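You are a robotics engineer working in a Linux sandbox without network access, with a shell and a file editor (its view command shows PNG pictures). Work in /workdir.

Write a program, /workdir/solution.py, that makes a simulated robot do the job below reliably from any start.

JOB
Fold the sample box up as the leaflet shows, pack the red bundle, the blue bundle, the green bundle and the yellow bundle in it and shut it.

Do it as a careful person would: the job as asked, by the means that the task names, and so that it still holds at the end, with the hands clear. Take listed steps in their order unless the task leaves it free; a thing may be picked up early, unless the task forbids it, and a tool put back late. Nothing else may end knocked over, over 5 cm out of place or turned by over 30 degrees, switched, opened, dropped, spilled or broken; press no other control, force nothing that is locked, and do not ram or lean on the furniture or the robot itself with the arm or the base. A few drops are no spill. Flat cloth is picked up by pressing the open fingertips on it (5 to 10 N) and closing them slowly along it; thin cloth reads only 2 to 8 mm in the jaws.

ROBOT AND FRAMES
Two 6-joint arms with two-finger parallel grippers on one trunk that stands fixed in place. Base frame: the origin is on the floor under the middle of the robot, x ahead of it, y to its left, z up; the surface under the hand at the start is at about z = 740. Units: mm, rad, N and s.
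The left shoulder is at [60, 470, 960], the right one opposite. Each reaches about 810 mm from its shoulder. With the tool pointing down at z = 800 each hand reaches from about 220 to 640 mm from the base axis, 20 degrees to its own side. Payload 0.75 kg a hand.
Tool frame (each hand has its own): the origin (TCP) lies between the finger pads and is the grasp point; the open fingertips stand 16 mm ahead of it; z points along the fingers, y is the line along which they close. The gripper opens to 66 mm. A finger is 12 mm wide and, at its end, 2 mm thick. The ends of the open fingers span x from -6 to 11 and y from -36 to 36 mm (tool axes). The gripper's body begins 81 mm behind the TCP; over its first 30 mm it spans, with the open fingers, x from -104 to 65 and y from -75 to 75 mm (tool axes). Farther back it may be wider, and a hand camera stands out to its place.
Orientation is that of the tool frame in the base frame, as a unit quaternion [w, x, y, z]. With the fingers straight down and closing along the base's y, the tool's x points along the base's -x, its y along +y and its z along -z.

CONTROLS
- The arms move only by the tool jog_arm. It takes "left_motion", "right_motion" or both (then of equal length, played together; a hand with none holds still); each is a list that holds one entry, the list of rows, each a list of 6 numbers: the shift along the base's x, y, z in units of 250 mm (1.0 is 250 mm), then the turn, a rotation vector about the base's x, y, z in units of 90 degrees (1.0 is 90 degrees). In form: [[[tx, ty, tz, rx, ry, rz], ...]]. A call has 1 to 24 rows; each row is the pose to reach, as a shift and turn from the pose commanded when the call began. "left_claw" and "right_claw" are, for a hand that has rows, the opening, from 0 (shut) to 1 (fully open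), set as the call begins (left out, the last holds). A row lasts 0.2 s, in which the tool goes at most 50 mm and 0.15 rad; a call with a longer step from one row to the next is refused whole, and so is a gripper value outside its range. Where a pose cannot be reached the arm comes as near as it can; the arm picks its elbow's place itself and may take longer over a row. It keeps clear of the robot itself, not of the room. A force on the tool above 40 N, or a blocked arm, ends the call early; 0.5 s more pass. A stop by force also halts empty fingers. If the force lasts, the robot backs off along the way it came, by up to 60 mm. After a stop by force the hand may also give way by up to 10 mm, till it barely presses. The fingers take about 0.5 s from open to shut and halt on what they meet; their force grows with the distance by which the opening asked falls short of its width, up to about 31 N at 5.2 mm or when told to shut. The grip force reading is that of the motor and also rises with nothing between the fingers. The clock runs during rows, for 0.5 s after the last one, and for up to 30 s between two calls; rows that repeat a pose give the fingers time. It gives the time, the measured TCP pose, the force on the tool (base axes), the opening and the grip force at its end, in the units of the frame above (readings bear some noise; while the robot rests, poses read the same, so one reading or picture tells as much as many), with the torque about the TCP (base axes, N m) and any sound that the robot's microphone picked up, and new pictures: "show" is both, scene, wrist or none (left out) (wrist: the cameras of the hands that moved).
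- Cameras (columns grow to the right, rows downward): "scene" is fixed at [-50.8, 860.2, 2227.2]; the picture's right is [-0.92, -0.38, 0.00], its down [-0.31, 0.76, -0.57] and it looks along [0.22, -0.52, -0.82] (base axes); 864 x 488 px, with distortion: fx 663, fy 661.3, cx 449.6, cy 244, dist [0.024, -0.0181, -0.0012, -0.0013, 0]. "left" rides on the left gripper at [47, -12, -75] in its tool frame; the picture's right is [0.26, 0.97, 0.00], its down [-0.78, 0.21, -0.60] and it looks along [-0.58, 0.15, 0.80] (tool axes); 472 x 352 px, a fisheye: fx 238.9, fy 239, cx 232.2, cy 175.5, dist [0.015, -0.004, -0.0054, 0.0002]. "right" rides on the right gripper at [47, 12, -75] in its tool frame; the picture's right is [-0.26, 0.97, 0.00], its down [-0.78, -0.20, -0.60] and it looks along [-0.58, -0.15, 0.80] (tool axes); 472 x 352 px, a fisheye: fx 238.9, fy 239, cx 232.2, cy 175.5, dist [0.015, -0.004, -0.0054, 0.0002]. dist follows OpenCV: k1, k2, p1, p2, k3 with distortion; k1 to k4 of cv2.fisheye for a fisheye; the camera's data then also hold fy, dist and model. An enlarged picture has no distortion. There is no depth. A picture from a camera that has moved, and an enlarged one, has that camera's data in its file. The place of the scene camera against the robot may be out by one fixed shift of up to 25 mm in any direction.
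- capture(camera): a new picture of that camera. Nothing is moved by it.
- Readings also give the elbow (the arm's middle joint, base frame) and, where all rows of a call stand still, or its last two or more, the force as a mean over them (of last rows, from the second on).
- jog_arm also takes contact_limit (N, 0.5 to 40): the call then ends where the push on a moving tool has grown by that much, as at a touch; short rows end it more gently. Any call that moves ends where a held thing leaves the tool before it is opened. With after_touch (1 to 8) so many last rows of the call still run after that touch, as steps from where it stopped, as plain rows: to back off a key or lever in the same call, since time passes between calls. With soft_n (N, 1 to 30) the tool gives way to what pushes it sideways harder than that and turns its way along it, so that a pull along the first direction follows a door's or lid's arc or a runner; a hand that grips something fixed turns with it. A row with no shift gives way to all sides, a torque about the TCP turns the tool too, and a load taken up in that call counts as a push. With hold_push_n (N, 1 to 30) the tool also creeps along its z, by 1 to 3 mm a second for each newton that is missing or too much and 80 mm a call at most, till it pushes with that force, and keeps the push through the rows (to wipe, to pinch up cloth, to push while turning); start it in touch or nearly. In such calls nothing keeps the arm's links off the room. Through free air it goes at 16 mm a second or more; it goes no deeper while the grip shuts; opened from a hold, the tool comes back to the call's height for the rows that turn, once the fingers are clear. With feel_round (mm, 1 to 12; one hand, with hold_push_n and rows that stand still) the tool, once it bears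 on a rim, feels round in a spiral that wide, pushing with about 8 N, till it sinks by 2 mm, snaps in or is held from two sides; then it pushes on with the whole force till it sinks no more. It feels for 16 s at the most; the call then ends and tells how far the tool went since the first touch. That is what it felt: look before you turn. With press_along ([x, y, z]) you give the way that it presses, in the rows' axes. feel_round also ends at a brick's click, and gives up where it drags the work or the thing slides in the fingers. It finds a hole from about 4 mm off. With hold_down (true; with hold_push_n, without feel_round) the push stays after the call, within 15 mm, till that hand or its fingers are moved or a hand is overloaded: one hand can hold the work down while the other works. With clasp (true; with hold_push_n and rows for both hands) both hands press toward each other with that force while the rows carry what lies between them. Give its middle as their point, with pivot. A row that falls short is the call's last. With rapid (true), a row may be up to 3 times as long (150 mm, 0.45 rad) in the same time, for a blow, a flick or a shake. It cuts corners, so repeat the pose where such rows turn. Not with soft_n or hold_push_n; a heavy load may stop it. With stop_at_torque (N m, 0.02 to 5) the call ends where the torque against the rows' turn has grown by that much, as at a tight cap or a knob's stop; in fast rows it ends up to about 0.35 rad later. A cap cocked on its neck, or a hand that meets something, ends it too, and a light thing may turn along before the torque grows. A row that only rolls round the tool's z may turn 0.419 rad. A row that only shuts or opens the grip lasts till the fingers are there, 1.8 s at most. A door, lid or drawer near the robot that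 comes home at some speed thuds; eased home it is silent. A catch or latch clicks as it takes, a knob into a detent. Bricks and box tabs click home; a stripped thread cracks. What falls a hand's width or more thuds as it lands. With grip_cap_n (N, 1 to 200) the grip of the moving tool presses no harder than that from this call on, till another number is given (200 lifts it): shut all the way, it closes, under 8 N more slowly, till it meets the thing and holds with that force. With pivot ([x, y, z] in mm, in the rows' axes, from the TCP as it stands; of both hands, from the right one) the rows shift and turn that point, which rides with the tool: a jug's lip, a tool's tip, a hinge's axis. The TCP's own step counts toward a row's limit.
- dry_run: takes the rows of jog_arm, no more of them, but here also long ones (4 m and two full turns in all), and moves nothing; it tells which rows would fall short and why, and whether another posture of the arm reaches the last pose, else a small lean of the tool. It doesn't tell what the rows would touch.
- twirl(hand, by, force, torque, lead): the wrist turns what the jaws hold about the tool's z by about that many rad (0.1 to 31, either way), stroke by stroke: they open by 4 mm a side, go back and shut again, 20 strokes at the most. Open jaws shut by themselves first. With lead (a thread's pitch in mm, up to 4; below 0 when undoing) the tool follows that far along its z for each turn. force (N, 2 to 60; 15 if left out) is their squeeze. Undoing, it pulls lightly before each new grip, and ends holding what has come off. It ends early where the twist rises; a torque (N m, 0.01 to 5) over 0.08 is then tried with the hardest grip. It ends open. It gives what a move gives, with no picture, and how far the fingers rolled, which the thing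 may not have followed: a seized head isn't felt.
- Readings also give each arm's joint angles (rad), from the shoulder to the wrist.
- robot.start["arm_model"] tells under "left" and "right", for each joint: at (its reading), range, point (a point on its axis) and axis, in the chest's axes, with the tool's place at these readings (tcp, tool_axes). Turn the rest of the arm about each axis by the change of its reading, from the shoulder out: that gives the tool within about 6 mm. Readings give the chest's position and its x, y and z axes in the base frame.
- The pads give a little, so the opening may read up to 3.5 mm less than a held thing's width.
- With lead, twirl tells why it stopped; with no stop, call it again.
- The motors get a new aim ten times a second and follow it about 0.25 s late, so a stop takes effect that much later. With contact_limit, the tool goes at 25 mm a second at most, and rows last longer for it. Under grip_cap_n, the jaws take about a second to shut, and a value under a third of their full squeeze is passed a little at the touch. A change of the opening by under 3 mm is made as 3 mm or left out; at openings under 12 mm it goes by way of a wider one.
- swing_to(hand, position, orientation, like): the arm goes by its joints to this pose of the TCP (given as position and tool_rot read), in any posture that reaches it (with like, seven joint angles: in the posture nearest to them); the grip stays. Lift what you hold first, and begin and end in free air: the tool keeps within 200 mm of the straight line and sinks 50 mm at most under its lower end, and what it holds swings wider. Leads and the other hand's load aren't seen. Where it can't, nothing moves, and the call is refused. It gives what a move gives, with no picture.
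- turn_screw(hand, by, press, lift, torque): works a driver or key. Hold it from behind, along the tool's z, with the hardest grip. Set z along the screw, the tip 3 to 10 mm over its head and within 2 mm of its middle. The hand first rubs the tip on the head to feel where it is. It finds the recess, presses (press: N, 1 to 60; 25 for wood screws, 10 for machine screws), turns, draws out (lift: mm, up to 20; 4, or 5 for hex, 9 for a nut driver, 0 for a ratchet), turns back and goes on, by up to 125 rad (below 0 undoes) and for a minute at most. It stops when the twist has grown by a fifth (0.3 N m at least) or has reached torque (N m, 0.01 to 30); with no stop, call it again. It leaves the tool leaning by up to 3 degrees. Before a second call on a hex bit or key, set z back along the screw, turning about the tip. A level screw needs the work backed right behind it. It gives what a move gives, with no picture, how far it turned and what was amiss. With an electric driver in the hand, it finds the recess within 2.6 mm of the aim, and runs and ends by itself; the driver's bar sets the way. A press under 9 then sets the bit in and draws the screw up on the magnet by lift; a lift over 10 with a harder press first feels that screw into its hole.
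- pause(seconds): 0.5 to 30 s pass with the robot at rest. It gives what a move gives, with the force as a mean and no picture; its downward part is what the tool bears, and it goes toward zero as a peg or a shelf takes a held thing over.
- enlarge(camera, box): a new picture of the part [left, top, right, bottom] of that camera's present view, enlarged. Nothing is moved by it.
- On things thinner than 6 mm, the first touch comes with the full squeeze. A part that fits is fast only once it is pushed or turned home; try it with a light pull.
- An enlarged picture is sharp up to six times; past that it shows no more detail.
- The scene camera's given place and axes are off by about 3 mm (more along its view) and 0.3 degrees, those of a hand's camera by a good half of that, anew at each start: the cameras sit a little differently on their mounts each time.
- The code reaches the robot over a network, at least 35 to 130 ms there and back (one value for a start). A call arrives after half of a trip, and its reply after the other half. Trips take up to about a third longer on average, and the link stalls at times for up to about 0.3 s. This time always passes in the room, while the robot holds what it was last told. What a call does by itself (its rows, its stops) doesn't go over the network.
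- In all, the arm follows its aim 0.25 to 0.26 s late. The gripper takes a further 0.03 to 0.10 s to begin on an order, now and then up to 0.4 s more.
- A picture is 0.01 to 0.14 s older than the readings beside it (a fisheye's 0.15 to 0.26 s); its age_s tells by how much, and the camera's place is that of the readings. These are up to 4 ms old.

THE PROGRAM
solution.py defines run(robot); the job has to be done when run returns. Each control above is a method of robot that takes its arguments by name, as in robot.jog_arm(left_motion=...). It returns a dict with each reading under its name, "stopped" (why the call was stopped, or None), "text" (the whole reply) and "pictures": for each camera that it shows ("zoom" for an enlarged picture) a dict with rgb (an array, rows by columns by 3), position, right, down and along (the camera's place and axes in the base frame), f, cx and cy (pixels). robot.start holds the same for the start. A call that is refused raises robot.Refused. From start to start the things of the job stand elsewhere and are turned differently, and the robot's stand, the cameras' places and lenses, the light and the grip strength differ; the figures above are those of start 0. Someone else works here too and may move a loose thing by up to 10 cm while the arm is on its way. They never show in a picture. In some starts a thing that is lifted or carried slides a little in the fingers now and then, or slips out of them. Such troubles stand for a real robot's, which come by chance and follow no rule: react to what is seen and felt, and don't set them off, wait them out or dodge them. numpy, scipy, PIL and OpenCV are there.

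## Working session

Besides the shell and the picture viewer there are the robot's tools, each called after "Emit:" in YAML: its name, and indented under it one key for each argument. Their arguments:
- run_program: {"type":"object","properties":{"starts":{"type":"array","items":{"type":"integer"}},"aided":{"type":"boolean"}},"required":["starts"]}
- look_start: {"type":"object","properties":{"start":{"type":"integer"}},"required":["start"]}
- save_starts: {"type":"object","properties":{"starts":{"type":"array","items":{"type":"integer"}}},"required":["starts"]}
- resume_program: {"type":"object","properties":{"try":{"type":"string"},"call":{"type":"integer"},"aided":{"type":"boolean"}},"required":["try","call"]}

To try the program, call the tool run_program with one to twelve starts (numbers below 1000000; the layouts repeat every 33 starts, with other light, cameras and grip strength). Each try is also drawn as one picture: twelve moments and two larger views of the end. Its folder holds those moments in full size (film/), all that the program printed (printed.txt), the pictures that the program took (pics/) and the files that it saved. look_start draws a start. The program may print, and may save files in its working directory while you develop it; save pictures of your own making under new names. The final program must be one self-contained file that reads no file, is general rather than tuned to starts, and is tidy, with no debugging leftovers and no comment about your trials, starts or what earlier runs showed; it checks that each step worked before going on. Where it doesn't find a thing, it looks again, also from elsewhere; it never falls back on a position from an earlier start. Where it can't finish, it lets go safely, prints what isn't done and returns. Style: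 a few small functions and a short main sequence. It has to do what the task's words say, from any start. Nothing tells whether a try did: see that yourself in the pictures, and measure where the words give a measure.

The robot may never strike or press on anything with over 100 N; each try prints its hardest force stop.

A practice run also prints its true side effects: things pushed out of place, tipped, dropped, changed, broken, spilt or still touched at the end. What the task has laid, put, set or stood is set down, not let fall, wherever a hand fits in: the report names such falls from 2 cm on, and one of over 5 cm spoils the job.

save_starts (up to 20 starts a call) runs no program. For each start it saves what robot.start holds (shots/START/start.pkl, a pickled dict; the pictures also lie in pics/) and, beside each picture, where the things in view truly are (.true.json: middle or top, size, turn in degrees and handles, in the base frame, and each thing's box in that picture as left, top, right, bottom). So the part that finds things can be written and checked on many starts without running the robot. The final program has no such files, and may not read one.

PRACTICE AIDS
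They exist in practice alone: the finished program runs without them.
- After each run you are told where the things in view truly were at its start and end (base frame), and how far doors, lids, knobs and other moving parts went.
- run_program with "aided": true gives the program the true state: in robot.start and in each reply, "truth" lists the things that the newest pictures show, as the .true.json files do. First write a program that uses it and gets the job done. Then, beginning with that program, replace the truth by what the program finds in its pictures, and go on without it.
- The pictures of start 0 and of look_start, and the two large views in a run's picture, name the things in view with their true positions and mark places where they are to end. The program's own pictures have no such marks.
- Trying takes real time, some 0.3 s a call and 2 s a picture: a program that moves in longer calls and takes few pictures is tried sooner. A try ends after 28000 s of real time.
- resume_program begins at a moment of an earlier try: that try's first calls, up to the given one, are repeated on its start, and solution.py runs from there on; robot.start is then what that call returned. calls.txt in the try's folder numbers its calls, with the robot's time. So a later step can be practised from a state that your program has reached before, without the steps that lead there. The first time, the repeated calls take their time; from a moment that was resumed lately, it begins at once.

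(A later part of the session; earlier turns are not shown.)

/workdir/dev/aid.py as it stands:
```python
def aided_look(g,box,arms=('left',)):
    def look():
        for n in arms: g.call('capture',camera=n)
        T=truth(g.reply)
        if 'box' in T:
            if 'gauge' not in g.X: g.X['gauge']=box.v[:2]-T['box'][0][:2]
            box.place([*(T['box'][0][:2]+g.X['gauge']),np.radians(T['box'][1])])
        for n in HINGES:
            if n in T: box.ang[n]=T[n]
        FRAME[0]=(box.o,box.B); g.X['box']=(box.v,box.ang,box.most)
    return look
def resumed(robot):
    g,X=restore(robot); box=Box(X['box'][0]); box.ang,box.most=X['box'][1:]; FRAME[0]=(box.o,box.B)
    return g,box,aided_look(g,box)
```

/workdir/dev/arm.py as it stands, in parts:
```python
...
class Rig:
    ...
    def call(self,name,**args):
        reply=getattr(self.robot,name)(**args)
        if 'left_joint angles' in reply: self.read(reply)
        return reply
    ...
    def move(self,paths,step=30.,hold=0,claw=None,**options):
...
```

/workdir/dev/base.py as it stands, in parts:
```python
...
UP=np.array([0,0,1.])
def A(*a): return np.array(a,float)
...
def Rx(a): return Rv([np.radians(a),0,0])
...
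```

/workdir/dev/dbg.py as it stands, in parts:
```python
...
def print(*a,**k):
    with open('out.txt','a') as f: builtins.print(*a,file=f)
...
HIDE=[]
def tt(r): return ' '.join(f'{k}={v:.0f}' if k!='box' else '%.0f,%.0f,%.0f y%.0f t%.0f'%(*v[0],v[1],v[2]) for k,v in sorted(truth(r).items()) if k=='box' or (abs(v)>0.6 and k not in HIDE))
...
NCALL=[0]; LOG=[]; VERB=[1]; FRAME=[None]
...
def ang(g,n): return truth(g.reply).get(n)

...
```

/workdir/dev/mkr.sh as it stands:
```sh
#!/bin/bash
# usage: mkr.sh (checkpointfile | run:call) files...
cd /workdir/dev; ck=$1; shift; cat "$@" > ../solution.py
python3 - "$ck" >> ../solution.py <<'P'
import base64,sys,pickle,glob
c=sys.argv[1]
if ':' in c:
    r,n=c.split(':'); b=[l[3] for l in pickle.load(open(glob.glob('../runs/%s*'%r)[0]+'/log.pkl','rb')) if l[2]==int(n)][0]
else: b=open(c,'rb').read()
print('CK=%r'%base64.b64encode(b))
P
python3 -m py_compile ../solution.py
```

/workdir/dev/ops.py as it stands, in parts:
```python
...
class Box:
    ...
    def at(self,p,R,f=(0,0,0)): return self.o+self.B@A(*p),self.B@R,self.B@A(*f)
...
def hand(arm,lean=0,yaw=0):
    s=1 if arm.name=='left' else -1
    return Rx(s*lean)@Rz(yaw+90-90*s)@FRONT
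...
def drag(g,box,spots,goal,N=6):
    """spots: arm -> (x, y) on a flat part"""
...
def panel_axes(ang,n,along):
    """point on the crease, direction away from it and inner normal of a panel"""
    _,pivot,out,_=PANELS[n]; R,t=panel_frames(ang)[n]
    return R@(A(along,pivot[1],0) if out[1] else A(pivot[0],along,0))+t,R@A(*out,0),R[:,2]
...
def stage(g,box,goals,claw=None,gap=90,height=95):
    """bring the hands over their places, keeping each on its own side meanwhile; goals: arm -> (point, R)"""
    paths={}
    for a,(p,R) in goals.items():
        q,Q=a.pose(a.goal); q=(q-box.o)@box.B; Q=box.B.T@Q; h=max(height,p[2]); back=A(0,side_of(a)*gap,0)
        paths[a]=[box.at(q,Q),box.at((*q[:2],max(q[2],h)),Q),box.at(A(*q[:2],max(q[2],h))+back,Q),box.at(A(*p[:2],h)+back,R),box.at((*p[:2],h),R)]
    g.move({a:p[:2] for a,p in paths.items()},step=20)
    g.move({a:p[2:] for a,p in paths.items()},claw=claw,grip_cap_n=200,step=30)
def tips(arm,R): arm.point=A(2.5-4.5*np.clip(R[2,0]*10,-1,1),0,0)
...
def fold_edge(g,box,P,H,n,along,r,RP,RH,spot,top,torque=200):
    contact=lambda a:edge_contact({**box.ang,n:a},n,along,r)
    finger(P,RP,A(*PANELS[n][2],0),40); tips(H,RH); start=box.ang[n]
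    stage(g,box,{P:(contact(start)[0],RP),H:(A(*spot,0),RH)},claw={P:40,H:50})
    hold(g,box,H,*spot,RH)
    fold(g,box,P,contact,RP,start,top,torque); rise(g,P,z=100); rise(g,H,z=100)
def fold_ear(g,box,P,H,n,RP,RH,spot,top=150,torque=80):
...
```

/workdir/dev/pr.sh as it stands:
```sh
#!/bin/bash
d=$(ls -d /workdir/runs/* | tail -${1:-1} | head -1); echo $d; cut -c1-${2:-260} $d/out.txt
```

Emit:
resume_program:
  try: "046_start22"
  call: 264
  aided: true

```text
start 22: the program ran to its end; ended at 627 s after 116 calls; force stops 0; side effects: none; picture: runs/047_start22/film.png
truly, at the start (base frame, mm): sample box middle [466.0, 52.0, 741.0], turned -178.0 degrees; bundle middle [358.0, 374.0, 752.0], turned 55.0 degrees; sample box inside top [466.0, 51.0, 743.0], turned -178.0 degrees; bundle middle [468.0, 373.0, 752.0], turned -111.0 degrees; bundle middle [384.0, -366.0, 752.0], turned 105.0 degrees; bundle middle [566.0, -363.0, 752.0], turned 108.0 degrees; sample box right lid wing middle [365.0, -183.0, 741.0], turned to 0.0 degrees (shut 90.0, open 0.0); sample box right back ear middle [350.0, -68.0, 741.0], turned to 0.0 degrees (shut 90.0, open 0.0); sample box right front ear middle [340.0, 165.0, 741.0], turned to -0.0 degrees (shut 90.0, open 0.0); sample box inner wall middle [458.0, 224.0, 741.0], turned to 0.0 degrees (shut 90.0, open 0.0); sample box wall top middle [460.0, 196.0, 741.0], turned to -0.0 degrees (shut 90.0, open 0.0); sample box front wall middle [461.0, 169.0, 741.0], turned to -0.0 degrees (shut 90.0, open 0.0); sample box lid middle [476.0, -175.0, 741.0], turned to 0.0 degrees (shut 90.0, open 0.0); sample box back wall middle [471.0, -64.0, 741.0], turned to -0.0 degrees (shut 90.0, open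 0.0); sample box right side middle [345.0, 47.0, 741.0], turned to 0.0 degrees (shut 90.0, open 0.0); sample box lid flap middle [480.0, -281.0, 741.0], turned to 0.0 degrees (shut 90.0, open 0.0)
truly, at the end (base frame, mm): sample box middle [397.0, 55.0, 742.0], turned 180.0 degrees; bundle middle [358.0, 374.0, 752.0], turned 55.0 degrees; sample box inside top [397.0, 53.0, 743.0], turned 180.0 degrees; bundle middle [468.0, 373.0, 752.0], turned -111.0 degrees; bundle middle [384.0, -366.0, 752.0], turned 105.0 degrees; bundle middle [566.0, -363.0, 752.0], turned 108.0 degrees; sample box right back ear middle [328.0, -34.0, 765.0], turned to 88.8 degrees (shut 90.0, open 0.0); sample box right side middle [301.0, 55.0, 766.0], turned to 91.6 degrees (shut 90.0, open 0.0); sample box wall top middle [397.0, 143.0, 791.0], turned to 90.5 degrees (shut 90.0, open 0.0); sample box left side middle [493.0, 54.0, 766.0], turned to 91.6 degrees (shut 90.0, open 0.0); sample box inner wall middle [397.0, 139.0, 766.0], turned to 88.7 degrees (shut 90.0, open 0.0); sample box front wall middle [397.0, 147.0, 766.0], turned to 89.4 degrees (shut 90.0, open 0.0); sample box left back ear middle [465.0, -37.0, 765.0], turned to 83.6 degrees (shut 90.0, open 0.0); sample box back wall middle [396.0, -62.0, 741.0], turned to -0.0 degrees (shut 90.0, open 0.0); sample box right front ear middle [331.0, 144.0, 765.0], turned to 89.6 degrees (shut 90.0, open 0.0); sample box right lid wing middle [293.0, -175.0, 757.0], turned to 56.6 degrees (shut 90.0, open 0.0)
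truly, parts that move: sample box right lid wing turns from 90 (shut) to 0 (open) degrees: 0 at the start, 0 to 147.6 on the way, 56.6 at the end; sample box right back ear turns from 90 (shut) to 0 (open) degrees: 0 at the start, -33.6 to 155.4 on the way, 88.8 at the end; sample box right front ear turns from 90 (shut) to 0 (open) degrees: -0 at the start, -0 to 89.6 on the way, 89.6 at the end; sample box inner wall turns from 90 (shut) to 0 (open) degrees: 0 at the start, 0 to 103.5 on the way, 88.7 at the end; sample box wall top turns from 90 (shut) to 0 (open) degrees: -0 at the start, -0 to 90.5 on the way, 90.5 at the end; sample box front wall turns from 90 (shut) to 0 (open) degrees: -0 at the start, -0 to 90.5 on the way, 89.4 at the end; sample box lid turns from 90 (shut) to 0 (open) degrees: 0 at the start, 0 to 0 on the way, -0 at the end; sample box back wall turns from 90 (shut) to 0 (open) degrees: -0 at the start, -0 to -0 on the way, -0 at the end
```

```bash
cd /workdir/dev; ./pr.sh 1 300
```

```text
/workdir/runs/047_start22
[397.8 154.6  -3.1] 274
28:31 t200; 47:47 t200; 63:62 t223; 78:78 t245; 94:122 t248; 138:155 t151;  FL=20 LB=-39 LW=154 RB=-34 RW=14 396,156,742 y180 t0
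FL=20 LB=-39 LW=90 RB=-34 RW=14 396,156,742 y-180 t0 291
30:27 t200; 43:39 t200; 55:52 t236; 68:67 t260; 83:103 t260; 119:129 t149; 145:146 t113; 150:151 t109;  FL=20 LB=-39 LW=90 RB=-34 RW=148 401,159,742 y-180 t0
FL=20 LB=-39 LW=90 RB=-34 RW=86 400,158,742 y-180 t0 310
   CLOSE 321 5
   CLOSE 322 4
   CLOSE 323 3
   CLOSE 324 0
35:31 t200; 47:40 t200; 56:53 t260; 69:83 t260; 99:107 t153; 123:127 t122; 143:145 t109; 155:156 t103;  FL=156 LB=-39 LW=90 RB=-34 RW=86 401,158,742 y-180 t0
FL=90 LB=-39 LW=90 RB=-34 RW=86 401,158,742 y-180 t0 330
[398.8  52.6   3.1] 338
   CLOSE 345 3
LB=53 LW=90 RB=-34 399,54,741 y180 t0
LB=84 LW=67 RB=-34 398,54,741 y180 t0
done LB=84 LW=67 RB=-34 397,55,742 y180 t0 359
   CLOSE 366 6
LB=84 RB=51 RW=86 398,54,741 y180 t0
LB=84 RB=89 RW=57 398,54,741 y180 t0
   CLOSE 377 9
done LB=84 RB=89 RW=57 397,55,742 y180 t0 380
wall 207 calls 380
```

```bash
cd /workdir/dev; cat >> ops.py <<'E'
def hold_front(g,box,H,RH,N=14):
    g.move({H:box.at((0,-88,62),RH)},step=20); g.move({H:[box.at((0,-88,52),RH),box.at((0,-88,52),RH,(0,0,-N))]},step=8)
def lift_lid(g,box,P,H,RP,RH):
    def grip(a,up=0):
        c,d,w=panel_axes({**box.ang,'BW':a,'FL':box.ang['FL']-0.3*a},'FL',0); return box.at(c+22*d+UP*up,Rx(0.55*a)@RP,(0,0,2.*(a>0)))
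    P.point=A(2.5,0,0); tips(H,RH)
    stage(g,box,{P:((grip(0)[0]-box.o)@box.B,RP),H:(A(0,-88,0),RH)},claw={P:30,H:50},gap=0)
    hold_front(g,box,H,RH)
    g.move({P:grip(0)},step=15); g.move({P:grip(0)},claw={P:0},hold=3)
    g.move({P:[grip(a) for a in range(5,46,5)]},step=15); g.call('pause',seconds=1.5); print(tt(g.reply))
    g.move({P:[grip(a) for a in (35,28,20)]},step=15); g.move({P:grip(20)},claw={P:30},hold=2)
    g.move({P:grip(20,45)},step=15); print(tt(g.reply))
def lid_contact(box,a,tau=0,back=0,r=158):
    bw=min(a-box.ang['LD']-5,88); c,d,w=panel_axes({'BW':bw,'LD':a-bw},'LD',0)
    if a<80: p=c+173*d-1.5*w+15*A(0,-0.28,-0.96)+A(0,back,0)
    else: p=c+r*d-(1.5+back)*w
    return p,w*tau/170
E
cat > e19.py <<'E'
@guarded
def run(robot):
    g,box,look=resumed(robot); L,R=g.arms; HIDE[:]=['LF','RF','FW','IW','WT','LS','RS']; VERB[0]=0; look=aided_look(g,box,('left','right')); look()
    def shift(goal,spots):
        stage(g,box,{a:(A(*spots[a],0),hand(a,25)) for a in spots},gap=0); drag(g,box,spots,goal); look(); print(box.v,NCALL[0])
    shift(A(390,35,np.pi),{L:(0,0),R:(0,270)})
    for n,x in(('LB',25),('RB',-25)):
        fold_ear(g,box,R,L,n,hand(R,35),hand(L,25),(x,-10),148); look(); print('done',tt(g.reply),NCALL[0]); assert box.ang[n]>60
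    shift(A(392,160,np.pi),{L:(0,0),R:(0,270)})
    fold_edge(g,box,R,L,'LW',240,41,hand(R,35),hand(L,35),(35,230),150); look(); print(tt(g.reply),NCALL[0])
    fold_edge(g,box,R,L,'RW',240,41,hand(R,35),hand(L,35),(-35,220),150); look(); print(tt(g.reply),NCALL[0])
    fold_edge(g,box,R,L,'FL',0,40.7,hand(R,0,-90),hand(L,35),(0,175),160); look(); print(tt(g.reply),NCALL[0])
    shift(A(392,15,np.pi),{L:(0,0),R:(0,230)})
    lift_lid(g,box,R,L,hand(R,0,-90),hand(L,35)); look(); print(tt(g.reply),NCALL[0])
E
./mkr.sh 046:264 base.py model.py fit0.py arm.py dbg.py cal0.py ops.py aid.py e19.py
```

```text
(no output)
```

Emit:
resume_program:
  try: "046_start22"
  call: 264
  aided: true

```text
start 22: the program ran to its end; ended at 663 s after 136 calls; force stops 0; side effects: postbox roll is still touched; picture: runs/048_start22/film.png
truly, at the start (base frame, mm): sample box middle [466.0, 52.0, 741.0], turned -178.0 degrees; bundle middle [358.0, 374.0, 752.0], turned 55.0 degrees; sample box inside top [466.0, 51.0, 743.0], turned -178.0 degrees; bundle middle [468.0, 373.0, 752.0], turned -111.0 degrees; bundle middle [384.0, -366.0, 752.0], turned 105.0 degrees; bundle middle [566.0, -363.0, 752.0], turned 108.0 degrees; sample box right lid wing middle [365.0, -183.0, 741.0], turned to 0.0 degrees (shut 90.0, open 0.0); sample box right back ear middle [350.0, -68.0, 741.0], turned to 0.0 degrees (shut 90.0, open 0.0); sample box right front ear middle [340.0, 165.0, 741.0], turned to -0.0 degrees (shut 90.0, open 0.0); sample box inner wall middle [458.0, 224.0, 741.0], turned to 0.0 degrees (shut 90.0, open 0.0); sample box wall top middle [460.0, 196.0, 741.0], turned to -0.0 degrees (shut 90.0, open 0.0); sample box front wall middle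 [461.0, 169.0, 741.0], turned to -0.0 degrees (shut 90.0, open 0.0); sample box lid middle [476.0, -175.0, 741.0], turned to 0.0 degrees (shut 90.0, open 0.0); sample box back wall middle [471.0, -64.0, 741.0], turned to -0.0 degrees (shut 90.0, open 0.0); sample box right side middle [345.0, 47.0, 741.0], turned to 0.0 degrees (shut 90.0, open 0.0); sample box lid flap middle [480.0, -281.0, 741.0], turned to 0.0 degrees (shut 90.0, open 0.0)
truly, at the end (base frame, mm): sample box middle [399.0, 28.0, 741.0], turned -180.0 degrees; bundle middle [358.0, 374.0, 752.0], turned 55.0 degrees; sample box inside top [399.0, 27.0, 743.0], turned -180.0 degrees; bundle middle [468.0, 373.0, 752.0], turned -111.0 degrees; bundle middle [384.0, -366.0, 752.0], turned 105.0 degrees; bundle middle [566.0, -363.0, 752.0], turned 108.0 degrees; sample box wall top middle [398.0, 117.0, 791.0], turned to 90.5 degrees (shut 90.0, open 0.0); sample box front wall middle [398.0, 120.0, 766.0], turned to 89.5 degrees (shut 90.0, open 0.0); sample box lid flap middle [399.0, -287.0, 778.0], turned to 79.6 degrees (shut 90.0, open 0.0); sample box right side middle [302.0, 28.0, 766.0], turned to 90.6 degrees (shut 90.0, open 0.0); sample box left side middle [495.0, 29.0, 766.0], turned to 90.8 degrees (shut 90.0, open 0.0); sample box lid middle [399.0, -198.0, 752.0], turned to -2.3 degrees (shut 90.0, open 0.0); sample box left lid wing middle [493.0, -200.0, 771.0], turned to 85.7 degrees (shut 90.0, open 0.0); sample box right lid wing middle [306.0, -201.0, 771.0], turned to 85.8 degrees (shut 90.0, open 0.0); sample box right back ear middle [330.0, -61.0, 766.0], turned to 88.4 degrees (shut 90.0, open 0.0); sample box left back ear middle [468.0, -62.0, 766.0], turned to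 85.6 degrees (shut 90.0, open 0.0)
truly, parts that move: sample box right lid wing turns from 90 (shut) to 0 (open) degrees: 0 at the start, 0 to 148.4 on the way, 85.8 at the end; sample box right back ear turns from 90 (shut) to 0 (open) degrees: 0 at the start, -33.6 to 155.4 on the way, 88.4 at the end; sample box right front ear turns from 90 (shut) to 0 (open) degrees: -0 at the start, -0 to 89.6 on the way, 89.6 at the end; sample box inner wall turns from 90 (shut) to 0 (open) degrees: 0 at the start, 0 to 88.7 on the way, 88.7 at the end; sample box wall top turns from 90 (shut) to 0 (open) degrees: -0 at the start, -0 to 90.5 on the way, 90.5 at the end; sample box front wall turns from 90 (shut) to 0 (open) degrees: -0 at the start, -0 to 90.2 on the way, 89.5 at the end; sample box lid turns from 90 (shut) to 0 (open) degrees: 0 at the start, -2.3 to 13.9 on the way, -2.3 at the end; sample box back wall turns from 90 (shut) to 0 (open) degrees: -0 at the start, -0.1 to -0 on the way, 0 at the end
```

```bash
cd /workdir/dev; ./pr.sh 1 300
```

```text
/workdir/runs/048_start22
[393.8  37.6   3.1] 274
LB=52 LW=13 RB=-34 393,40,741 y180 t0
LB=86 LW=13 RB=-34 393,40,741 y180 t0
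done LB=86 LW=13 RB=-34 392,40,742 y180 t0 295
LB=86 RB=52 RW=14 393,38,741 y180 t0
LB=86 RB=89 RW=14 393,38,741 y180 t0
done LB=86 RB=89 RW=14 393,38,742 y180 t0 316
[395.8 150.6  -3.1] 324
28:33 t200; 49:49 t200; 65:65 t219; 81:85 t228; 101:122 t204; 138:148 t129;  FL=20 LB=85 LW=148 RB=89 RW=14 395,153,742 y180 t0
FL=20 LB=85 LW=86 RB=89 RW=14 395,152,742 y180 t0 341
30:28 t200; 44:41 t200; 57:54 t233; 70:71 t260; 87:118 t258; 134:143 t128; 150:153 t92;  FL=20 LB=85 LW=86 RB=89 RW=148 401,155,742 y180 t0
FL=20 LB=85 LW=86 RB=89 RW=86 401,154,742 y-180 t0 359
35:32 t200; 48:41 t200; 57:52 t260; 68:74 t260; 90:109 t215; 125:133 t141; 149:152 t113; 160:164 t103;  FL=162 LB=85 LW=86 RB=89 RW=86 401,155,742 y-180 t0
FL=94 LB=85 LW=86 RB=89 RW=86 401,155,742 y-180 t0 379
[398.8  26.6   3.1] 387
FL=68 LD=14 LW=86 RB=88 RW=86 399,28,743 y-180 t1
FL=80 LD=-2 LW=86 RB=88 RW=86 399,28,741 y-180 t0
FL=80 LD=-2 LW=86 RB=88 RW=86 399,28,741 y-180 t0 400
wall 204 calls 400
```

```bash
cd /workdir/dev; ls -la; wc -l *.py; cat mk.sh mkr.sh pr.sh
```

```text
total 188
drwxr-xr-x 2 agent agent  4096 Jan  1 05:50 .
drwxr-xr-x 8 agent agent  4096 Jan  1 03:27 ..
-rw-r--r-- 1 agent agent   610 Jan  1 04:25 aid.py
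-rw-r--r-- 1 agent agent  6061 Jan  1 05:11 arm.py
-rw-r--r-- 1 agent agent   539 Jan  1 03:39 base.py
-rw-r--r-- 1 agent agent  1525 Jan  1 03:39 cal0.py
-rw-r--r-- 1 agent agent  3777 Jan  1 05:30 dbg.py
-rw-r--r-- 1 agent agent  1038 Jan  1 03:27 e1.py
-rw-r--r-- 1 agent agent  2163 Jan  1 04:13 e10.py
-rw-r--r-- 1 agent agent   699 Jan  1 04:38 e11.py
-rw-r--r-- 1 agent agent   619 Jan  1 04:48 e12.py
-rw-r--r-- 1 agent agent   463 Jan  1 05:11 e13.py
-rw-r--r-- 1 agent agent  1069 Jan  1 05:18 e14.py
-rw-r--r-- 1 agent agent   803 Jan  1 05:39 e15.py
-rw-r--r-- 1 agent agent   507 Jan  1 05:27 e16.py
-rw-r--r-- 1 agent agent   304 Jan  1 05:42 e17.py
-rw-r--r-- 1 agent agent   505 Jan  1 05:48 e18.py
-rw-r--r-- 1 agent agent  1055 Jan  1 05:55 e19.py
-rw-r--r-- 1 agent agent  1240 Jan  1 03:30 e2.py
-rw-r--r-- 1 agent agent  1163 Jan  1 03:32 e3.py
-rw-r--r-- 1 agent agent   655 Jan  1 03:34 e4.py
-rw-r--r-- 1 agent agent   750 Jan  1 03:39 e5.py
-rw-r--r-- 1 agent agent  1446 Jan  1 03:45 e6.py
-rw-r--r-- 1 agent agent  1338 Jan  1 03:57 e7.py
-rw-r--r-- 1 agent agent  1670 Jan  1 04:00 e8.py
-rw-r--r-- 1 agent agent   722 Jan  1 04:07 e9.py
-rw-r--r-- 1 agent agent  2255 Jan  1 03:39 fit0.py
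-rw-r--r-- 1 agent agent   930 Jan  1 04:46 k1.py
-rw-r--r-- 1 agent agent  1190 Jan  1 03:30 kin.py
-rw-r--r-- 1 agent agent  4305 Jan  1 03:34 lib0.py
-rwxr-xr-x 1 agent agent    93 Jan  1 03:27 mk.sh
-rwxr-xr-x 1 agent agent   445 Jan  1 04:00 mkr.sh
-rw-r--r-- 1 agent agent  4472 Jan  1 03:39 model.py
-rw-r--r-- 1 agent agent   754 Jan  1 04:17 o1.py
-rw-r--r-- 1 agent agent   241 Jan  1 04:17 off.py
-rw-r--r-- 1 agent agent 11303 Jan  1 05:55 ops.py
-rwxr-xr-x 1 agent agent   104 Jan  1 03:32 pr.sh
-rwxr-xr-x 1 agent agent   110 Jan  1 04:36 prs.sh
-rw-r--r-- 1 agent agent   948 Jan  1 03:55 v1.py
-rw-r--r-- 1 agent agent   711 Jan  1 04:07 v2.py
-rw-r--r-- 1 agent agent   881 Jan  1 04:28 v3.py
-rw-r--r-- 1 agent agent   975 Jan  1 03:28 viz.py
   14 aid.py
  101 arm.py
   14 base.py
   27 cal0.py
   76 dbg.py
   18 e1.py
   38 e10.py
   12 e11.py
   10 e12.py
    8 e13.py
   16 e14.py
   11 e15.py
   10 e16.py
    5 e17.py
    7 e18.py
   14 e19.py
   27 e2.py
   19 e3.py
   15 e4.py
   15 e5.py
   27 e6.py
   26 e7.py
   30 e8.py
   12 e9.py
   38 fit0.py
   16 k1.py
   24 kin.py
   81 lib0.py
   75 model.py
   12 o1.py
    5 off.py
  178 ops.py
   18 v1.py
   13 v2.py
   16 v3.py
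   22 viz.py
 1050 total
#!/bin/bash
cd /workdir/dev; cat "$@" > ../solution.py; python3 -m py_compile ../solution.py
#!/bin/bash
# usage: mkr.sh (checkpointfile | run:call) files...
cd /workdir/dev; ck=$1; shift; cat "$@" > ../solution.py
python3 - "$ck" >> ../solution.py <<'P'
import base64,sys,pickle,glob
c=sys.argv[1]
if ':' in c:
    r,n=c.split(':'); b=[l[3] for l in pickle.load(open(glob.glob('../runs/%s*'%r)[0]+'/log.pkl','rb')) if l[2]==int(n)][0]
else: b=open(c,'rb').read()
print('CK=%r'%base64.b64encode(b))
P
python3 -m py_compile ../solution.py
#!/bin/bash
d=$(ls -d /workdir/runs/* | tail -${1:-1} | head -1); echo $d; cut -c1-${2:-260} $d/out.txt
```

```bash
cd /workdir/dev; cat base.py model.py arm.py
```

```text
import numpy as np, cv2
from scipy.spatial.transform import Rotation
TABLE=740.
UP=np.array([0,0,1.])
def A(*a): return np.array(a,float)
def unit(v): return np.asarray(v,float)/np.linalg.norm(v)
def rv(R): return Rotation.from_matrix(R).as_rotvec()
def Rv(v): return Rotation.from_rotvec(v).as_matrix()
def Rx(a): return Rv([np.radians(a),0,0])
def Ry(a): return Rv([0,np.radians(a),0])
def Rz(a): return Rv([0,0,np.radians(a)])
def sind(a): return np.sin(np.radians(a))
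def cosd(a): return np.cos(np.radians(a))
DOWN=np.diag([-1.,1,-1])
def mirrored(half): return half+[(-x,y) for x,y in half[::-1]]
def blank_panels():
    P={'base':(None,(0,0),(0,1),mirrored([(96.5,-91.6),(96.5,91.6)])),
       'FW':('base',(0,-91.6),(0,-1),mirrored([(98,-140.6),(98,-97),(96.5,-91.6)])),
       'WT':('FW',(0,-140.6),(0,-1),mirrored([(94,-147.5),(94,-140.6)])),
       'IW':('WT',(0,-147.5),(0,-1),mirrored([(36,-194.3),(37,-196),(70,-196),(71,-194.3),(91,-194.3),(94,-147.5)])),
       'BW':('base',(0,91.6),(0,1),mirrored([(96.5,91.6),(96.5,140.6)])),
       'LD':('BW',(0,140.6),(0,1),mirrored([(92.6,140.6),(92.6,313.6)])),
       'FL':('LD',(0,313.6),(0,1),mirrored([(87.3,313.6),(75.7,354.3)]))}
    for n,s in(('R',1),('L',-1)):
        side=lambda pts:[(s*x,y) for x,y in pts][::s]
        P[n+'S']=('base',(s*96.5,0),(s,0),side([(96.5,-88.8),(145.8,-88.8),(145.8,88.8),(96.5,88.8)]))
        P[n+'F']=(n+'S',(s*122,-88.1),(0,-1),side([(99.7,-148.3),(133.8,-148.3),(143.6,-128.5),(143.6,-88.8),(99.7,-88.8)]))
        P[n+'B']=(n+'S',(s*122,88.1),(0,1),side([(99.7,88.8),(143.6,88.8),(143.6,125),(133.8,144.7),(99.7,144.7)]))
        P[n+'W']=('LD',(s*92.1,227),(s,0),side([(92.6,147.4),(101,149),(109,154),(117,163),(124,175),(133,192),(133,291),(92.6,307.3)]))
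    return P
PANELS=blank_panels(); NAMES=list(PANELS); HINGES=NAMES[1:]
SLOTS=[[(s*x,y) for x,y in [(35,-87.4),(35,-82.8),(71.5,-82.8),(71.5,-87.4)]][::s] for s in(1,-1)]
def panel_frames(ang):
    F={'base':(np.eye(3),np.array([0,0,1.5]))}
    for n in HINGES:
        parent,pivot,out,_=PANELS[n]; R,t=F[parent]; c=np.array([*pivot,0.])
        Q=Rv(np.cross([*out,0],UP)*np.radians(ang.get(n,0)))
        F[n]=(R@Q,t+R@(c-Q@c))
    return F
def inside(poly,xy):
    a=np.array(poly,float); b=np.roll(a,-1,0); x,y=xy[:,:1],xy[:,1:2]
    cross=((a[:,1]>y)!=(b[:,1]>y))&(x<(b[:,0]-a[:,0])*(y-a[:,1])/(b[:,1]-a[:,1]+1e-12)+a[:,0])
    return cross.sum(1)%2==1
def edge_samples(step=5):
    S=[]
    for k,n in enumerate(NAMES):
        for poly in [PANELS[n][3]]+(SLOTS if n=='base' else []):
            for a,b in zip(poly,poly[1:]+poly[:1]):
                a,b=np.array(a,float),np.array(b,float); L=np.linalg.norm(b-a)
                if L<4.7: continue
                d=(b-a)/L; m=max(1,int(L/step))
                for u in (np.arange(m)+.5)/m:
                    p=a+(b-a)*u; o=np.array([d[1],-d[0]])
                    joined=any(inside(PANELS[j][3],(p+o*0.8)[None])[0] for j in NAMES if j!=n and(PANELS[j][0]==n or PANELS[n][0]==j))
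                    if not joined: S.append((k,*p,*o))
    return np.array(S)
EDGES=edge_samples()
def carried(n): return [n]+[d for c in HINGES if PANELS[c][0]==n for d in carried(c)]
MOVES=np.array([[n in carried(h) for h in HINGES] for n in NAMES])
def lens(c,d):
    x,y,z=d[...,0],d[...,1],d[...,2]; m=c.get('model')
    if m=='fisheye':
        r=np.hypot(x,y); th=np.arctan2(r,z); k=c['dist']; t2=np.minimum(th*th,1.7)
        s=th*(1+t2*(k[0]+t2*(k[1]+t2*(k[2]+t2*k[3]))))/np.maximum(r,1e-9); u,v=x*s,y*s
    else:
        z=np.maximum(z,1e-3); u,v=x/z,y/z
        if m=='radial':
            k1,k2,p1,p2,k3=c['dist']; r2=np.minimum(u*u+v*v,1.5); s=1+r2*(k1+r2*(k2+r2*k3))
            u,v=u*s+2*p1*u*v+p2*(r2+2*u*u), v*s+p1*(r2+2*v*v)+2*p2*u*v
    return np.stack([c['f']*u+c['cx'],c.get('fy',c['f'])*v+c['cy']],-1)
def cam_pose(c): return np.array(c['position'],float),Rotation.from_matrix(np.column_stack([c['right'],c['down'],c['along']])).as_matrix()
def outline(ang,eye):
    """visible silhouette samples: panel, point, outward normal, tangent, whether card lies behind"""
    F=panel_frames(ang); k=EDGES[:,0].astype(int)
    R=np.array([F[n][0] for n in NAMES])[k]; t=np.array([F[n][1] for n in NAMES])[k]
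    P=np.einsum('nij,nj->ni',R[:,:,:2],EDGES[:,1:3])+t; O=np.einsum('nij,nj->ni',R[:,:,:2],EDGES[:,3:5]); N=R[:,:,2]
    v=eye-P; face=np.sign((v*N).sum(1)); cut=np.sign((v*O).sum(1))
    P=P-N*(1.5*face*cut)[:,None]; T=np.cross(N,O)
    v=eye-P; W=np.cross(T,v); W/=np.linalg.norm(W,axis=1)[:,None]
    W*=np.sign((W*(O*0.5-N*(0.5*face*cut)[:,None])).sum(1))[:,None]
    hidden=np.zeros(len(P),bool); backed=hidden.copy()
    for j,n in enumerate(NAMES):
        Rj,tj=F[n]; e=(eye-tj)@Rj
        for off in(0.7,2.5):
            Q=(P+W*off-tj)@Rj; s=(e[2]-1.5*np.sign(e[2]))/(e[2]-Q[:,2]+1e-9)
            hit=inside(PANELS[n][3],e[:2]+(Q[:,:2]-e[:2])*s[:,None])&(s>0)&(k!=j)
            hidden|=hit&(s<1.004); backed|=hit
    m=~hidden
    return k[m],P[m],W[m],T[m],backed[m],F
JOINTS=[0,1,3,4,5,6]
TIP=16.
STIFF=A(60,200,175,60,60,15)
FRICTION=A(4,11.5,9,3,2.7,5)/1000
SAG=A(0,36,31,70,70,0)/1e6
class Failed(Exception): pass
class Arm:
    def __init__(self,name,start):
        m=start['arm_model'][name]; chest=A(0,0,start['chest position'][2])
        self.name=name; self.q0=A(*m['at'])[JOINTS]; self.limits=A(*m['range'])[JOINTS]
        self.points=A(*m['point'])[JOINTS]+chest; self.axes=[unit(m['axis'][j]) for j in JOINTS]
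        self.R0=Rotation.from_matrix(A(*m['tool_axes']).T).as_matrix(); self.p0=A(*m['tcp'])+chest+self.R0[:,2]*TIP
        self.cal=np.zeros(12); self.slip=np.zeros(6); self.force=np.zeros(3); self.trim=np.zeros(6)
        self.q=self.goal=self.sent=self.q0.copy()
    point=np.zeros(3)
    def chain(self,q,point=np.zeros(3)):
        R,t,points,axes=np.eye(3),np.zeros(3),[],[]
        for a,p,d in zip(self.axes,self.points,q-self.q0):
            points.append(R@p+t); axes.append(R@a)
            K=A([0,-a[2],a[1]],[a[2],0,-a[0]],[-a[1],a[0],0]); Q=np.eye(3)+np.sin(d)*K+(1-np.cos(d))*K@K
            t=t+R@(p-Q@p); R=R@Q
        p=R@(self.p0+self.R0@point)+t; axes=np.array(axes)
        return p,R@self.R0,np.vstack([np.cross(axes,p-np.array(points)).T,axes.T])
    def pose(self,q=None):
        p,R,_=self.chain((self.q if q is None else q)+self.cal[:6],self.point)
        return p+self.cal[6:9],R
    def solve(self,p,R,q):
        W=A(1,1,1,100,100,100); q=q+self.cal[:6]
        for _ in range(60):
            pp,RR,J=self.chain(q,self.point); e=np.r_[p-self.cal[6:9]-pp,rv(R@RR.T)]*W
            if np.linalg.norm(e)<0.05: break
            J=J*W[:,None]; d=np.linalg.solve(J.T@J+np.eye(6)*10,J.T@e)
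            q=np.clip(q+d*min(1,0.3/np.abs(d).max()),self.limits[:,0]+self.cal[:6]+A(.1,.1,.25,.1,.1,.05),self.limits[:,1]+self.cal[:6]-.05)
        return q-self.cal[:6],np.linalg.norm(e)
    def command(self,q,force):
        self.slip=np.clip(self.slip+(q-self.goal)/0.002,-1,1); self.goal=q; self.force=force
        p,R,J=self.chain(q); lever=J[2]+np.cross(J[3:].T,-130*R[:,2])[:,2]
        return q+SAG*lever+FRICTION*self.slip+self.chain(q,self.point)[2][:3].T@force/1000/STIFF+self.trim
    def effort(self):
        J=self.chain(self.q)[2][:3]; W=1/(FRICTION*STIFF)
        return self.force+np.linalg.lstsq((J*W).T/1000,(self.trim+self.goal-self.q)*STIFF*W,rcond=None)[0]
    def tcp(self,q):
        p,R,_=self.chain(q); return p-R[:,2]*TIP,R
    def camera(self,pic,q):
        p,R,_=self.chain(q,self.point); pt,Rt=self.pose(q); E=Rt@R.T; c,C=cam_pose(pic)
        return pt+E@(c-p)+Rt@self.cal[9:],E@C
class Rig:
    def __init__(self,robot):
        self.robot=robot; self.arms=[Arm(n,robot.start) for n in('left','right')]; self.read(robot.start); self.heard=[]
    def read(self,reply):
        self.reply=reply
        for a in self.arms: a.q=A(*reply[a.name+'_joint angles'])[JOINTS]
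    def call(self,name,**args):
        reply=getattr(self.robot,name)(**args)
        if 'left_joint angles' in reply: self.read(reply)
        return reply
    def swing(self,arm,p,R):
        q=arm.solve(p,R,arm.q)[0]; arm.goal=arm.q; arm.sent=arm.command(q,np.zeros(3)); p,R=arm.tcp(arm.sent)
        x,y,z,w=Rotation.from_matrix(R).as_quat()
        self.call('swing_to',hand=arm.name,position=p.tolist(),orientation=[w,x,y,z],like=np.insert(arm.sent,2,0).tolist())
    def move(self,paths,step=30.,hold=0,claw=None,**options):
        paths={a:(p if isinstance(p,list) else [p]) for a,p in paths.items()}
        joints={a:[] for a in paths}
        for i in range(max(map(len,paths.values()))):
            legs={a:(*a.pose(a.goal),a.force,*(*path[min(i,len(path)-1)],np.zeros(3))[:3]) for a,path in paths.items()}
            n=int(max(max(np.linalg.norm(p1-p0)/step,np.linalg.norm(rv(R1@R0.T))/0.09,np.linalg.norm(f1-f0)/5) for p0,R0,f0,p1,R1,f1 in legs.values()))+1
            for a,(p0,R0,f0,p1,R1,f1) in legs.items():
                for u in np.arange(1,n+1)/n:
                    q,miss=a.solve(p0+(p1-p0)*u,Rv(rv(R1@R0.T)*u)@R0,a.goal)
                    if miss>6: raise Failed('%s arm cannot reach %s (%.0f)'%(a.name,p1.round(),miss))
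                    joints[a].append(a.command(q,f0+(f1-f0)*u))
        return self.play({a:q+q[-1:]*hold for a,q in joints.items()},claw or {},**options)
    def servo(self,paths,gain=0.8,**options):
        for i in range(max(map(len,paths.values()))):
            if not self.move({a:p[min(i,len(p)-1)] for a,p in paths.items()},**options): return False
            for a in paths: a.trim=a.trim+gain*(a.goal-a.q)
        return True
    def play(self,joints,claw,**options):
        last={a:a.sent for a in joints}; fine={a:[] for a in joints}
        for row in zip(*joints.values()):
            ends=[(a.tcp(last[a]),a.tcp(q)) for a,q in zip(joints,row)]
            n=int(max(max(np.linalg.norm(p1-p0)/47,np.linalg.norm(rv(R1@R0.T))/0.14) for (p0,R0),(p1,R1) in ends))+1
            for a,q in zip(joints,row): fine[a]+=list(np.linspace(last[a],q,n+1)[1:]); last[a]=q
        joints=fine
        for first in range(0,len(next(iter(joints.values()))),24):
            args=dict(options)
            for a,qs in joints.items():
                p0,R0=a.tcp(a.sent); qs=qs[first:first+24]; a.sent=qs[-1]
                args[a.name+'_motion']=[[[*((p-p0)/250).tolist(),*(rv(R@R0.T)/(np.pi/2)).tolist()] for p,R in map(a.tcp,qs)]]
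                if a in claw: args[a.name+'_claw']=float(np.clip(claw[a]/66,0,1))
            reply=self.call('jog_arm',**args)
            short=[v for k,v in reply.items() if 'out of reach' in k]
            if reply['stopped'] or short:
                print('   STOP',reply['stopped'],short)
                for a in joints: a.goal=a.q; a.force=np.zeros(3); a.slip=a.slip*0; a.trim=a.trim*0; a.sent=a.command(a.q,a.force)
                if 'contact_limit' not in options: raise Failed(reply['stopped'] or short[0])
                return False
        return True
    def snap(self,arm):
        pic=self.call('capture',camera=arm.name)['pictures'][arm.name]
        return pic,arm.q.copy()
```

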